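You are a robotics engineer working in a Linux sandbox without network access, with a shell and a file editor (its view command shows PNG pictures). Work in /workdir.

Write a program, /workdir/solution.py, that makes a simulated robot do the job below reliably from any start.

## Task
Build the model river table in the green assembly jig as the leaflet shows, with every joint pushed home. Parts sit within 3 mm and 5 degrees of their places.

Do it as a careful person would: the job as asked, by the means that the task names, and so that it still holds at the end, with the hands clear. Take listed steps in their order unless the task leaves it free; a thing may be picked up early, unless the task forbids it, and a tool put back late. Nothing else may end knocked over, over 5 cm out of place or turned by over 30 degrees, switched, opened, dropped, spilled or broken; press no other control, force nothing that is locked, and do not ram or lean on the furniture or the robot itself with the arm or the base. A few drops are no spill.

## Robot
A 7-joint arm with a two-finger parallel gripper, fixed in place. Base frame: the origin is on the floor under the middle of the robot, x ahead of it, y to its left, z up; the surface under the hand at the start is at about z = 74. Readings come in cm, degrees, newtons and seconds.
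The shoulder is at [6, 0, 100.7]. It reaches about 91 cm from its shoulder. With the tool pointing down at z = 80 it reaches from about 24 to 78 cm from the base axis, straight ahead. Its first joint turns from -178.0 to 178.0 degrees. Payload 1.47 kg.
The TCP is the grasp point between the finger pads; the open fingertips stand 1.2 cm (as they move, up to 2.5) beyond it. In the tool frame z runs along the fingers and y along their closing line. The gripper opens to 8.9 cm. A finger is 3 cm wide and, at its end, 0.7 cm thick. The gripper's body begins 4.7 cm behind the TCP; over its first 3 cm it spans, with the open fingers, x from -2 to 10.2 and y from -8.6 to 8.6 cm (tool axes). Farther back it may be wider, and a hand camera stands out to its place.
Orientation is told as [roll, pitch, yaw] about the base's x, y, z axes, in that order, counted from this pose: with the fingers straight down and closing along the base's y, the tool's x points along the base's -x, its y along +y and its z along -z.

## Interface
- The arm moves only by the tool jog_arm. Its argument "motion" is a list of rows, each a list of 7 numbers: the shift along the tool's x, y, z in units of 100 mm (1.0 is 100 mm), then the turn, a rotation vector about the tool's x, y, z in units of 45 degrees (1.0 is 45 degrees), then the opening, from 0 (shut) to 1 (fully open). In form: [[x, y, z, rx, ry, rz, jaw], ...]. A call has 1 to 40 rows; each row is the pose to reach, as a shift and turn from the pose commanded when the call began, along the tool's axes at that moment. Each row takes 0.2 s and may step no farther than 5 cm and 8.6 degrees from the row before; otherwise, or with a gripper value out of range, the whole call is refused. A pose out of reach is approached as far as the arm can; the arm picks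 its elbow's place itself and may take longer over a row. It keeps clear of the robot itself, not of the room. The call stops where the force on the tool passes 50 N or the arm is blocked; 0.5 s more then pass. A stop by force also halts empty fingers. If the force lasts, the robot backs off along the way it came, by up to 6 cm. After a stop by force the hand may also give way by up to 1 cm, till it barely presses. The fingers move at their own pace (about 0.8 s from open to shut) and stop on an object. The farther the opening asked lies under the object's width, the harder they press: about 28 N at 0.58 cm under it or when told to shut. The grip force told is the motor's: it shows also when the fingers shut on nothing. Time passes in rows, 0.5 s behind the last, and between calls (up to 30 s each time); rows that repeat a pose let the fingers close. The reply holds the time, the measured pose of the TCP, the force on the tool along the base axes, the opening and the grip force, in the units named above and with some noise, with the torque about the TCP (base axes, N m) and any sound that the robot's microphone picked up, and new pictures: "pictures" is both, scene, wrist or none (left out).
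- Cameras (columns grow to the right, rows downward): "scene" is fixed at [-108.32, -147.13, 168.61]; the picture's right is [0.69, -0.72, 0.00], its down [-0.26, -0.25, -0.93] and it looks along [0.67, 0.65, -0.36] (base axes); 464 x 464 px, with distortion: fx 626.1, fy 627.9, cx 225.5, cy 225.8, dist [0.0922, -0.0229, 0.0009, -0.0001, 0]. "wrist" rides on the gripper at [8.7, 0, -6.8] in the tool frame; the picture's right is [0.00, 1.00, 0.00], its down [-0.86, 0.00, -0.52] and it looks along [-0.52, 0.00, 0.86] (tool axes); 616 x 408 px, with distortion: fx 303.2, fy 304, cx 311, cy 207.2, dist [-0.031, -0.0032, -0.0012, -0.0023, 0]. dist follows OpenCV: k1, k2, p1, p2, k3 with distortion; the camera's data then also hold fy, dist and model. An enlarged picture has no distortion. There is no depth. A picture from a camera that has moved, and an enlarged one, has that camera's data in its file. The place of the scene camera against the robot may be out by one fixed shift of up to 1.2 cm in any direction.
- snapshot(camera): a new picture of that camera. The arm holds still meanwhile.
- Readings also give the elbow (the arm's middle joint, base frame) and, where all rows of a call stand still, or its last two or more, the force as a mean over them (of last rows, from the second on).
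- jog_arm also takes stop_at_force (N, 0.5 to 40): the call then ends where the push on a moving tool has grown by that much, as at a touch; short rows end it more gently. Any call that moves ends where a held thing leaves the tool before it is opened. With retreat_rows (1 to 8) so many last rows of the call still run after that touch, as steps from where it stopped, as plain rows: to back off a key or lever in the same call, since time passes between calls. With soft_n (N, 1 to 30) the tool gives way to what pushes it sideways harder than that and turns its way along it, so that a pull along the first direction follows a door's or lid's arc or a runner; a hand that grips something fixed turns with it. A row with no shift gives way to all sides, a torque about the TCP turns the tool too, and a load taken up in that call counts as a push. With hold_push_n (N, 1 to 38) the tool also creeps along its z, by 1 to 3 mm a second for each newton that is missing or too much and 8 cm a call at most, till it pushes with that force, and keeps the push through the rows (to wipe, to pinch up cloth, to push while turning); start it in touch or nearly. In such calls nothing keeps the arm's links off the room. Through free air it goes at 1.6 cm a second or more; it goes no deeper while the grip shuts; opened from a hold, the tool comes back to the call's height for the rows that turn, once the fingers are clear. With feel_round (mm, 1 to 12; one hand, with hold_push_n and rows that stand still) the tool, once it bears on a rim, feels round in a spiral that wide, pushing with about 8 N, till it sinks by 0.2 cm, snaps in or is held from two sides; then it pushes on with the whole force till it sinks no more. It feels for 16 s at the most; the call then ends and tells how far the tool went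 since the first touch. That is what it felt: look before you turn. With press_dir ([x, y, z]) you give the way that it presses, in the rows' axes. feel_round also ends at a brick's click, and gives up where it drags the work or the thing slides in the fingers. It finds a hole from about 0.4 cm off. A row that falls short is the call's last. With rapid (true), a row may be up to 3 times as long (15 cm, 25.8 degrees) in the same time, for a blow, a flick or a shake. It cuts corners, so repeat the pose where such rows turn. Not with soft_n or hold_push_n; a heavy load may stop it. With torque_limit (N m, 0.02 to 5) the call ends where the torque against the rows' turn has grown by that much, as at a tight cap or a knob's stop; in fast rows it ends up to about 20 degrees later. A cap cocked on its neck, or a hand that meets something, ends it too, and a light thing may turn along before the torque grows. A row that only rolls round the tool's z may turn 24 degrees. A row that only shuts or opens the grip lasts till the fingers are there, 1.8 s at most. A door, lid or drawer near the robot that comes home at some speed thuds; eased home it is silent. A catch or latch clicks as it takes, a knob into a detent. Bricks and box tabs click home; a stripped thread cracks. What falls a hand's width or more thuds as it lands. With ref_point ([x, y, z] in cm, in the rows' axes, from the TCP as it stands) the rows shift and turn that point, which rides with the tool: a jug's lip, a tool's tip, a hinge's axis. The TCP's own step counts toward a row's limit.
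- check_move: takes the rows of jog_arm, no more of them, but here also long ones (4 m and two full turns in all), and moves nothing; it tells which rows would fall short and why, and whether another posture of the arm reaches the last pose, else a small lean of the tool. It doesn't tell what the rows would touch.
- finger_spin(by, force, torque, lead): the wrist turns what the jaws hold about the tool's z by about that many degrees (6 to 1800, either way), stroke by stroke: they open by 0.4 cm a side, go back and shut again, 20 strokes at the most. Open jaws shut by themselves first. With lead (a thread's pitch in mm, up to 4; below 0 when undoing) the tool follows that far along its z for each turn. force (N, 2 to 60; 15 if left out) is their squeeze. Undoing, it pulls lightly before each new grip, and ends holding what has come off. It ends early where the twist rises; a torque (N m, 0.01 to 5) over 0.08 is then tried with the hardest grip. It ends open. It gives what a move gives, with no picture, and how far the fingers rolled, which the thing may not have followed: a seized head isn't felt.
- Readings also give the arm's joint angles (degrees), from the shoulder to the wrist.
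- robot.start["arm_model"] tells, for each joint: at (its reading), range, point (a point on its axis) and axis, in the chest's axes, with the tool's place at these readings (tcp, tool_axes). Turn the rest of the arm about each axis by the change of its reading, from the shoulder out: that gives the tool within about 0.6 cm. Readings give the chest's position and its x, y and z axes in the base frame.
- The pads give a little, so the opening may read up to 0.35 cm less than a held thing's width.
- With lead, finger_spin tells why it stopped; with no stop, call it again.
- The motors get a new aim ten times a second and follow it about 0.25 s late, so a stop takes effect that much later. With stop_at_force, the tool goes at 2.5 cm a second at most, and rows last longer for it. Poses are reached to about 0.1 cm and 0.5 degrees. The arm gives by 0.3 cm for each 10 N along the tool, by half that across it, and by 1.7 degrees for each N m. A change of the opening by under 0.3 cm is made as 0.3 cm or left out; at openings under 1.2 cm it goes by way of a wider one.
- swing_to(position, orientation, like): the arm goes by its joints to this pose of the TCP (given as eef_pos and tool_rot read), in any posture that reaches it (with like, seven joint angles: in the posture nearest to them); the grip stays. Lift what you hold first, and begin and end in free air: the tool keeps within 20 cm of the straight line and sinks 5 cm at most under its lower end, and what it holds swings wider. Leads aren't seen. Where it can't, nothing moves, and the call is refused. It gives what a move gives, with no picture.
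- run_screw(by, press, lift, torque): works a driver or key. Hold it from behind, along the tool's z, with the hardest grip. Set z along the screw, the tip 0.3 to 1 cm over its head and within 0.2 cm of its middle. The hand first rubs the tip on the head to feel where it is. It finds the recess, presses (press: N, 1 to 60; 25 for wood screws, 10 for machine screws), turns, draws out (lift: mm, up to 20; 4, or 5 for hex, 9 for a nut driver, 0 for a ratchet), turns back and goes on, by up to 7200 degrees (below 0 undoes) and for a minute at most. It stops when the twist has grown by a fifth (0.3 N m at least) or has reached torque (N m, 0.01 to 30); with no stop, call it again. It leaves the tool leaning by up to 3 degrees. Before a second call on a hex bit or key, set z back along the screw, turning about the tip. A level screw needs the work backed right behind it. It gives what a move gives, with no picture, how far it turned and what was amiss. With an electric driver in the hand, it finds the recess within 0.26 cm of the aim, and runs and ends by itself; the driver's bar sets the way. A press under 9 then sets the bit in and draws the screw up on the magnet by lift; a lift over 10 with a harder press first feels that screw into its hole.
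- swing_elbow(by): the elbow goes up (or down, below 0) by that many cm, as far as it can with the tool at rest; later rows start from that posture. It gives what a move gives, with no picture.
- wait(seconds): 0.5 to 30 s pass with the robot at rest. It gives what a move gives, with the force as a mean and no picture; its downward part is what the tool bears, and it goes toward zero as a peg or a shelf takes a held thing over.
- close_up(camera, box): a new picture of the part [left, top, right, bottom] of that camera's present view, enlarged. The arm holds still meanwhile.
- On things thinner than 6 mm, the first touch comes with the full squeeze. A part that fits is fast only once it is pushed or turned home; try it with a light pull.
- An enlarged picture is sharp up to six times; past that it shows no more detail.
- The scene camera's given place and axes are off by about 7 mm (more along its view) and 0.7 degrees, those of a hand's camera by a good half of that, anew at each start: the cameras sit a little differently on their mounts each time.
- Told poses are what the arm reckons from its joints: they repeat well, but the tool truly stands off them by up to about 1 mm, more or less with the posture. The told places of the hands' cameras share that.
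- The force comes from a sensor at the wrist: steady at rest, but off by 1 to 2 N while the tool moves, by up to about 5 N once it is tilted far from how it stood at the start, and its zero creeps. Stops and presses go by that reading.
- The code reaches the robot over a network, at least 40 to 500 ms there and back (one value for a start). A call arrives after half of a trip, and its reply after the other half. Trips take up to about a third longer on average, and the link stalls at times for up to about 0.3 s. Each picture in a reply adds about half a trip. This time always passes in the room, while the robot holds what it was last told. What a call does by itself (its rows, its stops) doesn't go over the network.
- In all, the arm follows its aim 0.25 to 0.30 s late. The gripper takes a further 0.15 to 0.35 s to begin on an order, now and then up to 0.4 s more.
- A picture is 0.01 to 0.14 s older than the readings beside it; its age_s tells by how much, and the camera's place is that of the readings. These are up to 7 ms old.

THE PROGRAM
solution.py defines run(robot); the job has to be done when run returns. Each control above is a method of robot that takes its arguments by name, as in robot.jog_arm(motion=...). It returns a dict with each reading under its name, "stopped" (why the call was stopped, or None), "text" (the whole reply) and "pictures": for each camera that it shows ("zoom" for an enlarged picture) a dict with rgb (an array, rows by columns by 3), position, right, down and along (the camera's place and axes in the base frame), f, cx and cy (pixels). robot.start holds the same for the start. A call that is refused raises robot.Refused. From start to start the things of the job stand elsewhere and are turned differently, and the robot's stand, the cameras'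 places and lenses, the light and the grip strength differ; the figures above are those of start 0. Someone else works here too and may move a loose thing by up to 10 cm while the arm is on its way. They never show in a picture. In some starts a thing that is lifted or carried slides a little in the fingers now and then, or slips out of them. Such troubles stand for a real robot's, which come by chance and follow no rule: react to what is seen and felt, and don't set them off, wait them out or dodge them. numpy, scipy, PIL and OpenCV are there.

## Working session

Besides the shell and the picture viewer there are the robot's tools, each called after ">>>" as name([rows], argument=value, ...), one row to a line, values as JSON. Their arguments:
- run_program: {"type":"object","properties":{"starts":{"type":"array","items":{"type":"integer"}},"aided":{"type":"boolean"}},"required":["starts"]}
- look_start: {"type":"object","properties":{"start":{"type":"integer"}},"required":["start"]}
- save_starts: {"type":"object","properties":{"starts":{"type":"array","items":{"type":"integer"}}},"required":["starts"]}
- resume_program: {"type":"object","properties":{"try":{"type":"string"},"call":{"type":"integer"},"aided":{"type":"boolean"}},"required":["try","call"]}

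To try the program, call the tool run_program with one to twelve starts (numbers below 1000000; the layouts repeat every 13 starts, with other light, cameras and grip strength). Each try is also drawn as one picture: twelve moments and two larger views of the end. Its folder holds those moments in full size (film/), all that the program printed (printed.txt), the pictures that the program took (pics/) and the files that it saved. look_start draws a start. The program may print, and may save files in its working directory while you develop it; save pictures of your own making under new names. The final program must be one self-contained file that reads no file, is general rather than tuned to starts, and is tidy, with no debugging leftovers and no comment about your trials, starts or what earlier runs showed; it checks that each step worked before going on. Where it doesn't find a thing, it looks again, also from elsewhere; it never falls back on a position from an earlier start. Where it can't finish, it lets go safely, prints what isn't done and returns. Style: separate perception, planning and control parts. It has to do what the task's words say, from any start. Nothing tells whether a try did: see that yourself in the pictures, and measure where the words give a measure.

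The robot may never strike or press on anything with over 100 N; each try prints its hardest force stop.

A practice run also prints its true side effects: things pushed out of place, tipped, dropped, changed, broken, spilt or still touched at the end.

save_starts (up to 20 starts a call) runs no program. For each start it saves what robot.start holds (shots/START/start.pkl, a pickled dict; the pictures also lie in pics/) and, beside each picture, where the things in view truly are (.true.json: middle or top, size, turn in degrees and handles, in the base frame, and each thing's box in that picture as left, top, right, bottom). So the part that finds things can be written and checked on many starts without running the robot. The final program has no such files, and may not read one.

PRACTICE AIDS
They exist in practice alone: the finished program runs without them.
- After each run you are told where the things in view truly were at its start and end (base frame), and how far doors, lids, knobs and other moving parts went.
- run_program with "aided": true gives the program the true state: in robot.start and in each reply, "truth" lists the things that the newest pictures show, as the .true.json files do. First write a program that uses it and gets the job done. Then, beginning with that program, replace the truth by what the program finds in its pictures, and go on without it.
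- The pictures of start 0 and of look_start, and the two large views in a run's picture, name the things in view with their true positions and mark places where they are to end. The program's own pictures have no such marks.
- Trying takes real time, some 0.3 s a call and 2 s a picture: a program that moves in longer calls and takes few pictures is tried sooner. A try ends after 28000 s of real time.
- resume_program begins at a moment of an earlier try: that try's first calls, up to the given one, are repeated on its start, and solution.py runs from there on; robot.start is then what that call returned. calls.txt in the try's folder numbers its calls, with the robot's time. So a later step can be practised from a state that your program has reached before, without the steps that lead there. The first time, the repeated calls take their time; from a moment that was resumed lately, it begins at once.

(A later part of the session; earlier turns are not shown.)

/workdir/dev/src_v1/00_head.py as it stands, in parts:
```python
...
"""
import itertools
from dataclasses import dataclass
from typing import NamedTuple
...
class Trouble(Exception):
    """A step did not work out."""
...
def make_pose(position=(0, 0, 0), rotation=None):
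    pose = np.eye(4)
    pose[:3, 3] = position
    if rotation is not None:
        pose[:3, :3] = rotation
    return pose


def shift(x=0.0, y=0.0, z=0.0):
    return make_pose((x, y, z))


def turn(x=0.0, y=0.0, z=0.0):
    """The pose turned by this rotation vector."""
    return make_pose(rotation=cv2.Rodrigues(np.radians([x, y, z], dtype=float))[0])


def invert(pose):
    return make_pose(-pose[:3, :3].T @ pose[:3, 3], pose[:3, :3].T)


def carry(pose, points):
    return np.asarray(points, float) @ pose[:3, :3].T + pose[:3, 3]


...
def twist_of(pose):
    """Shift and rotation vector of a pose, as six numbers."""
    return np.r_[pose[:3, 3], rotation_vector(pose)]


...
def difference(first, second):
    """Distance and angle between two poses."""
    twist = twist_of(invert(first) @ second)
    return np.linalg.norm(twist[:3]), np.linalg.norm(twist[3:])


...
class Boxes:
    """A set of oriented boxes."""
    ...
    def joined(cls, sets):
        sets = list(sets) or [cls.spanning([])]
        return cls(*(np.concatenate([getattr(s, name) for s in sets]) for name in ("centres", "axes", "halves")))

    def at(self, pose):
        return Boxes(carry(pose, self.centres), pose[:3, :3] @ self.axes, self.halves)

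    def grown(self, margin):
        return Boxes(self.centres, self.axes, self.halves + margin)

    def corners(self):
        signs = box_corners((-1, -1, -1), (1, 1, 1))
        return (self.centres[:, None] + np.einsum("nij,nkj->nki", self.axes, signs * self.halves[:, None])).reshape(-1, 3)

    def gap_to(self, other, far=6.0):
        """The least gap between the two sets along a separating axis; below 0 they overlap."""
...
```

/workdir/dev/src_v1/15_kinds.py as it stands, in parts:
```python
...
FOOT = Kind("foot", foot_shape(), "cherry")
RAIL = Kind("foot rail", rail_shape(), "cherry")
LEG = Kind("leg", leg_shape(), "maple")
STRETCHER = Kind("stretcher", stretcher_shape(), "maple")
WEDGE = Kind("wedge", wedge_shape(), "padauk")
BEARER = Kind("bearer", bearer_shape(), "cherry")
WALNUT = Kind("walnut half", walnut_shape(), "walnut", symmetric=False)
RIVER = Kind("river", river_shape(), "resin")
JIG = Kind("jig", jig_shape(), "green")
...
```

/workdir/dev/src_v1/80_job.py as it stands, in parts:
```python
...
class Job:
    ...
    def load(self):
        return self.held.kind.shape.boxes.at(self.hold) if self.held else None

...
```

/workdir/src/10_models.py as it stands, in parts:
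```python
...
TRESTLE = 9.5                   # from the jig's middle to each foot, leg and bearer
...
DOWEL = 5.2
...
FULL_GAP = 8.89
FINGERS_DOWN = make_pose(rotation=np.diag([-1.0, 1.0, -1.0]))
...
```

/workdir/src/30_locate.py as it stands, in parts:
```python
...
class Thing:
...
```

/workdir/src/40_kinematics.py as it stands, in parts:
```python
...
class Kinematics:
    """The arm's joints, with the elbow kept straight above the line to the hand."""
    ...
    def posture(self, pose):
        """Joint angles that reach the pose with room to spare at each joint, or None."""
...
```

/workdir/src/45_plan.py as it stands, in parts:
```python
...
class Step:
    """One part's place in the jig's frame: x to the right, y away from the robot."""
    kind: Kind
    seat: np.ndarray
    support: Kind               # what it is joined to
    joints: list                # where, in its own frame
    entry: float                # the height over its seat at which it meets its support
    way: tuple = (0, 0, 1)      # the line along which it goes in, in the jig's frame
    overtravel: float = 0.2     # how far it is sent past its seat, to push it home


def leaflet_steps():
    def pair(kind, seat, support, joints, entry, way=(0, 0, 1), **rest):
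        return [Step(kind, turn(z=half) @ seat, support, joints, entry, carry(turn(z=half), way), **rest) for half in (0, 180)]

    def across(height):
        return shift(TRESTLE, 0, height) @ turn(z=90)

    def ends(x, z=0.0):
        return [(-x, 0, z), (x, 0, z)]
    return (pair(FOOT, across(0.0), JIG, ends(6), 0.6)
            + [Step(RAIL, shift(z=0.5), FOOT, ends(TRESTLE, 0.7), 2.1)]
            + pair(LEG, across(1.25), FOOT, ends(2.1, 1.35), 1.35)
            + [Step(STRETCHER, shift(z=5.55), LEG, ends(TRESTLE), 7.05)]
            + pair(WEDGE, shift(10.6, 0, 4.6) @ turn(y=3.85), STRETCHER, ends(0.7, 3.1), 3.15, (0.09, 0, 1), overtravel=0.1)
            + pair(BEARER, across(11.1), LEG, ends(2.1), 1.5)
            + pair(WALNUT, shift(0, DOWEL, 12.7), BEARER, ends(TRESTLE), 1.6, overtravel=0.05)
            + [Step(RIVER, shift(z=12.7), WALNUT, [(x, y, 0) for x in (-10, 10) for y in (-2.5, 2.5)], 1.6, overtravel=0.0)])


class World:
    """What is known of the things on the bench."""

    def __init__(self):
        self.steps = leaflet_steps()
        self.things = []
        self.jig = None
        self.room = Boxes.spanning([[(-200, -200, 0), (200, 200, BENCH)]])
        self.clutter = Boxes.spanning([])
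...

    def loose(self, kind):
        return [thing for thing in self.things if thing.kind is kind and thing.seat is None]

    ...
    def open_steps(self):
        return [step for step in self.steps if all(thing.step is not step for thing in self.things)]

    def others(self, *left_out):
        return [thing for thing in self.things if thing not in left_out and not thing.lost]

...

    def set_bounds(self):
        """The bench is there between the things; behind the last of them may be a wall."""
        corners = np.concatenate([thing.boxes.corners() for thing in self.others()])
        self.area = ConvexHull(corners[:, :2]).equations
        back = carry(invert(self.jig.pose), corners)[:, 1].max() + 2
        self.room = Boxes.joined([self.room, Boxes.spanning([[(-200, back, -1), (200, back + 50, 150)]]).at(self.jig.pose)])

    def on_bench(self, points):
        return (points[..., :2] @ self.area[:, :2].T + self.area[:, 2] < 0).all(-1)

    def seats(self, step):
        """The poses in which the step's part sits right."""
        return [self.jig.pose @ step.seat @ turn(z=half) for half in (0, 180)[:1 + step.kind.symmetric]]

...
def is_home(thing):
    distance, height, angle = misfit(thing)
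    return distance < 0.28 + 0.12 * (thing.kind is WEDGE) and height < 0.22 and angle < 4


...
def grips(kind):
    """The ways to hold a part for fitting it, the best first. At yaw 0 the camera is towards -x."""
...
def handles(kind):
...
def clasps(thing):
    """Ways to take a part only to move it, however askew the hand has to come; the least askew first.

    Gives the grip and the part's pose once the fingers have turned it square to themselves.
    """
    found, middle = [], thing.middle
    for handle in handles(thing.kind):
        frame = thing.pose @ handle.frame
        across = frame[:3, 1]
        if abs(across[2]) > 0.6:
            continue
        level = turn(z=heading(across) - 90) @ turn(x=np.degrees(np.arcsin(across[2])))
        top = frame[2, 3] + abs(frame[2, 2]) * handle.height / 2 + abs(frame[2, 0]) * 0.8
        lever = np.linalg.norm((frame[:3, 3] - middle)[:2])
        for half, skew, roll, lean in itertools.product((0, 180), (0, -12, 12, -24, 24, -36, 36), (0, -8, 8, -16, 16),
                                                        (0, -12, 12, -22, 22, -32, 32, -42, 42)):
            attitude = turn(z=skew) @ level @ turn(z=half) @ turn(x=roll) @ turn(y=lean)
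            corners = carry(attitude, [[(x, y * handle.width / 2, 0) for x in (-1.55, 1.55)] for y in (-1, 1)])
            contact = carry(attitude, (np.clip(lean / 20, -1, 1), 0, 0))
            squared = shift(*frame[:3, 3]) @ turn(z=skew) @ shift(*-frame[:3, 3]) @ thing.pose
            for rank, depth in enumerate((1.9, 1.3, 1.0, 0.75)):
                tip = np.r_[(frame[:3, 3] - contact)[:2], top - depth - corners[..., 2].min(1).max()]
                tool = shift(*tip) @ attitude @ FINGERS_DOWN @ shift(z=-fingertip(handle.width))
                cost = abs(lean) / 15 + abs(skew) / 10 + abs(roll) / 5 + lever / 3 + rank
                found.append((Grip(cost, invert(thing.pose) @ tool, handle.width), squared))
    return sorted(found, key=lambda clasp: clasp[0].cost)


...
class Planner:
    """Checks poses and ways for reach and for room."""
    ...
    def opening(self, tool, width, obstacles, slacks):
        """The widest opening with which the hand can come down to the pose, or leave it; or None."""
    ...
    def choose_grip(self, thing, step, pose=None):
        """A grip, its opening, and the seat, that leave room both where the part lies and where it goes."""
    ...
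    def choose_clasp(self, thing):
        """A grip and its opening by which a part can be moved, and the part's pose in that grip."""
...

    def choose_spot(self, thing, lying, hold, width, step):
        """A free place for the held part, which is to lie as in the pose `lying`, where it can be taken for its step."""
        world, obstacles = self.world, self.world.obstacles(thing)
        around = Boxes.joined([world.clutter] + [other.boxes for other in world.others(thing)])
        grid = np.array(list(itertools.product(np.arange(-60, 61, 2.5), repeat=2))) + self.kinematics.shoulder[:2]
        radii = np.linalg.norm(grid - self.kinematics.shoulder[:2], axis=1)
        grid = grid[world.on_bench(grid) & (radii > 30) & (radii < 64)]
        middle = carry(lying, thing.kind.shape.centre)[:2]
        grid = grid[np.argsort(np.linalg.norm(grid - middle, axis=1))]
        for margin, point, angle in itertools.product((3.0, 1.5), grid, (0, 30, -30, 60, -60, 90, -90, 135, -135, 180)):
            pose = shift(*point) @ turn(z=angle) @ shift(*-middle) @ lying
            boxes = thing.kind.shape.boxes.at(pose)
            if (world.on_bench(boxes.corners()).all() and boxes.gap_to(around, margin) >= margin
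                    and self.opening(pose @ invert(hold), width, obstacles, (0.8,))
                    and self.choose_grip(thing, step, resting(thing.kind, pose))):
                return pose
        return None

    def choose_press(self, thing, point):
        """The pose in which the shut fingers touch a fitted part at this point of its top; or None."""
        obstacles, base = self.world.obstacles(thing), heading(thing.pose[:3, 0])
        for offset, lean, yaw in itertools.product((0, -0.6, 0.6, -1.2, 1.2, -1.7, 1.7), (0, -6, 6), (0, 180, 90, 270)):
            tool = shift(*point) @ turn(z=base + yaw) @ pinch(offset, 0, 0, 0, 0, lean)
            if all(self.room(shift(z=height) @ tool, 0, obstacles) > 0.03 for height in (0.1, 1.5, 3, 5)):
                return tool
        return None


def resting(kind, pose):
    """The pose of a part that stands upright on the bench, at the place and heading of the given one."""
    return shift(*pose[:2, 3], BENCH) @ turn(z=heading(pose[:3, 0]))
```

```bash
cd /workdir; python3 - <<'E'
s=open('src/45_plan.py').read()

# --- steps: pads for pressing
s=s.replace('''    joints: list                # where, in its own frame
''','''    joints: list                # where, in its own frame
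    pads: list                  # points of its top on which it can be pressed home
''')
a=s.index('def leaflet_steps'); b=s.index('class World')
s=s[:a]+'''def leaflet_steps():
    def pair(kind, seat, *rest, way=(0, 0, 1), **more):
        return [Step(kind, turn(z=half) @ seat, *rest, carry(turn(z=half), way), **more) for half in (0, 180)]

    def across(height):
        return shift(TRESTLE, 0, height) @ turn(z=90)

    def ends(x, z=0.0, y=0.0):
        return [(-x, y, z), (x, y, z)]
    return (pair(FOOT, across(0.0), JIG, ends(6), ends(3.2, 2.6), 0.6)
            + [Step(RAIL, shift(z=0.5), FOOT, ends(TRESTLE, 0.7), ends(TRESTLE, 2.05), 2.1)]
            + pair(LEG, across(1.25), FOOT, ends(2.1, 1.35), ends(2.1, 11.38), 1.35)
            + [Step(STRETCHER, shift(z=5.55), LEG, ends(TRESTLE), ends(5.5, 2.2), 7.05)]
            + pair(WEDGE, shift(10.6, 0, 4.6) @ turn(y=3.85), STRETCHER, ends(0.7, 3.1), [(0, 0, 5.2)], 3.15,
                   way=(0.09, 0, 1), overtravel=0.1)
            + pair(BEARER, across(11.1), LEG, ends(2.1), ends(2.1, 1.6), 1.5)
            + pair(WALNUT, shift(0, DOWEL, 12.7), BEARER, ends(TRESTLE), ends(TRESTLE, 1.6, -2.4), 1.6, overtravel=0.05)
            + [Step(RIVER, shift(z=12.7), WALNUT, ends(10, y=2.5) + ends(10, y=-2.5), ends(TRESTLE, 1.6), 1.6, overtravel=0.0)])


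'''+s[b:]

s=s.replace('''    def set_bounds(self):''','''    def without(self, things):
        world = copy.copy(self)
        world.things = [thing for thing in self.things if thing not in things]
        return world

    def last_step(self, kind):
        return [step for step in self.open_steps() if step.kind is kind][-1]

    def before_fitting(self, thing):
        """The world as it will be if this part is the last of its kind to be fitted."""
        world, steps = self.without([]), self.open_steps()
        for step in steps[:steps.index(self.last_step(thing.kind))]:
            part, seat = next(other for other in world.loose(step.kind) if other is not thing), self.seats(step)[0]
            world.things[world.things.index(part)] = Thing(step.kind, seat, step, seat)
        return world

    def loosen(self, thing):
        """A fitted part has left its seat: it is loose again, and so are the parts that went on after it."""
        fitted = self.fitted()
        for other in fitted[fitted.index(thing):]:
            if other is thing or other.kind is not thing.kind:
                other.step = other.seat = None

    def find_seated(self):
        """A loose part that already sits in the seat of a step that is due, with that step and seat."""
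        steps = self.open_steps()
        for step in (step for step in steps if step.kind is steps[0].kind):
            for thing, seat in itertools.product(self.loose(step.kind), self.seats(step)):
                if is_home(Thing(thing.kind, thing.pose, step, seat)):
                    return thing, step, seat
        return None

    def set_bounds(self):''')

s=s.replace('''    found, middle = [], thing.middle
    for handle in handles(thing.kind):''','''    middle = thing.middle
    found = [(grip, thing.pose) for grip in grips(thing.kind) if (thing.pose @ grip.tool)[2, 2] < -0.9 and not handles(thing.kind)]
    for handle in handles(thing.kind):''')

a=s.index('    def choose_spot'); b=s.index('    def choose_press')
s=s[:a]+'''    def can_take(self, thing):
        return bool(self.choose_grip(thing, self.world.last_step(thing.kind)) or self.choose_clasp(thing))

    def within(self, world):
        return Planner(self.kinematics, world)

    def hemmed_in(self):
        """A part beside the jig that can be moved now, but could not be taken once the table has grown."""
        world = self.world
        for thing in world.parts():
            if thing.seat is None and thing.boxes.gap_to(world.jig.boxes, 20) < 20:
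                if not self.within(world.before_fitting(thing)).can_take(thing) and self.choose_clasp(thing):
                    return thing
        return None

    def in_the_way(self, thing):
        """A loose part that can be moved and that, alone or with others nearer, keeps the hand from this one."""
        near = sorted((other for other in self.world.parts() if other.seat is None and other is not thing),
                      key=lambda other: other.boxes.gap_to(thing.boxes, 30))[:5]
        for count in range(1, len(near) + 1):
            if self.within(self.world.without(near[:count])).can_take(thing):
                return next((other for other in near[:count][::-1] if self.choose_clasp(other)), None)
        return None

    def choose_spot(self, thing, lying, hold, width, away_from=()):
        """A free place for the held part, which is to lie as in the pose `lying`, where it can be taken for its step."""
        world, obstacles, shoulder = self.world, self.world.obstacles(thing), self.kinematics.shoulder[:2]
        later, step = self.within(world.before_fitting(thing)), world.last_step(thing.kind)
        around = Boxes.joined([world.clutter] + [other.boxes for other in world.others(thing)]
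                              + [other.boxes.grown(20) for other in away_from])
        grid = np.array(list(itertools.product(np.arange(-65, 66, 2.5), repeat=2))) + shoulder
        radii = np.linalg.norm(grid - shoulder, axis=1)
        grid = grid[world.on_bench(grid) & (radii > 30) & (radii < 64)]
        middle = carry(lying, thing.kind.shape.centre)[:2]
        grid = grid[np.argsort(np.linalg.norm(grid - middle, axis=1))]
        margins = [margin for margin in (10, 6) if thing.kind is LEG] + [3.0, 1.5]
        for margin, point, angle in itertools.product(margins, grid, (0, 30, -30, 60, -60, 90, -90, 135, -135, 180)):
            pose = shift(*point) @ turn(z=angle) @ shift(*-middle) @ lying
            boxes = thing.kind.shape.boxes.at(pose)
            if (world.on_bench(boxes.corners()).all() and boxes.gap_to(around, margin) >= margin
                    and self.opening(pose @ invert(hold), width, obstacles, (0.8,))
                    and later.choose_grip(thing, step, resting(thing.kind, pose))):
                return pose
        return None

'''+s[b:]
s=s.replace('''    def loose(self, kind):''','''    def parts(self):
        return [thing for thing in self.things if any(step.kind is thing.kind for step in self.steps)]

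    def loose(self, kind):''')
open('src/45_plan.py','w').write(s)
s=open('src/00_head.py').read()
s=s.replace('import itertools\n','import copy\nimport itertools\n')
open('src/00_head.py','w').write(s)
E
cat > src/60_arm.py <<'E'
# ======================================================================================
# Control
# ======================================================================================

class Arm:
    """Sends moves to the robot and keeps track of the commanded pose, `aim`."""

    def __init__(self, robot):
        self.robot = robot
        self.kinematics = Kinematics(robot.start)
        self.reading = robot.start
        self.aim = self.pose
        self.opening = min(FULL_GAP, self.gap)

    @property
    def pose(self):
        rotation = Rotation.from_euler("xyz", self.reading["tool_rot"], degrees=True).as_matrix()
        return make_pose(self.reading["eef_pos"], rotation) @ FINGERS_DOWN

    @property
    def gap(self):
        return self.reading["finger_gap"]

    def call(self, control, **arguments):
        try:
            return control(**arguments)
        except self.robot.Refused as refusal:
            raise Trouble(f"the robot refused a call: {refusal}") from refusal

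    def send(self, poses, **options):
        """One call, with a row for each pose. Tells whether it ran to its end."""
        back = invert(self.aim)
        rows = [np.r_[twist_of(back @ pose) / [10, 10, 10, 45, 45, 45], self.opening / FULL_GAP].tolist() for pose in poses]
        self.reading = self.call(self.robot.jog_arm, motion=rows, **{"pictures": "none", **options})
        distance, angle = difference(self.pose, poses[-1])
        ended = not self.reading["stopped"] and distance < 1.5 and angle < 4
        self.aim = poses[-1] if ended else self.pose
        ended or log("stopped:", self.reading["stopped"], distance, angle, self.reading["contact_force"], self.gap)
        return ended

    def follow(self, poses, **options):
        """Goes through the poses, in as many calls as that takes."""
        batch = []
        for pose in poses:
            if len(batch) == 40 or (batch and difference(self.aim, pose)[1] > 150):
                if not self.send(batch, **options):
                    return False
                batch = []
            batch.append(pose)
        return self.send(batch, **options)

    def rest(self, rows=2, **options):
        return self.send([self.aim] * rows, **options)

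    def set_opening(self, gap):
        if gap != self.opening:
            self.opening = gap
            self.rest(1)
            self.rest(2)

    def swing(self, goal):
        """Goes by the joints, into the posture with the elbow above the line to the hand."""
        joints = self.kinematics.posture(goal)
        if joints is None:
            return False
        if goal is self.aim and np.abs(joints - self.reading["joint angles"]).max() < 4:
            return True
        angles = Rotation.from_matrix((goal @ FINGERS_DOWN)[:3, :3]).as_euler("xyz", degrees=True)
        self.reading = self.call(self.robot.swing_to, position=goal[:3, 3].tolist(), orientation=angles.tolist(), like=joints.tolist())
        self.aim = self.pose if self.reading["stopped"] else goal
        return not self.reading["stopped"]


E
python3 - <<'E'
import pickle
d=pickle.load(open('/workdir/shots/0/start.pkl','rb')); print(list(d.keys()))
E
grep -n "stopped" runs/012_start11/printed.txt | cut -c1-700 | head -3
```

```text
['stopped', 'text', 'time_s', 'eef_pos', 'tool_rot', 'contact_force', 'wrist_torque', 'finger_gap', 'gripper_force', 'joint angles', 'elbow', 'chest position', 'chest axes', 'pictures', 'arm_model']
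12:pushed [-0.04 -0.03 -0.02  0.06  0.21 -0.05] [-0.9  0.   0.3] [-0.02, -0.11, -0.01] 2.6 ["stopped in row 6: the force on the tool changed by as much as was asked; the commanded pose now lies on the row's line, as far along as the tool got"]
22:down [-0.07 -0.04  0.04 -0.15  0.12  0.02] [-0.6  0.2  0.1] [-0.01, -0.1, -0.01] 2.6 ["stopped in row 6: the force on the tool changed by as much as was asked; the commanded pose now lies on the row's line, as far along as the tool got"]
25:pushed [-0.04 -0.01  0.04 -0.15  0.22  0.02] [-0.3  0.1  0.3] [0.02, -0.13, -0.01] 2.6 ["stopped in row 6: the force on the tool changed by as much as was asked; the commanded pose now lies on the row's line, as far along as the tool got"]
```

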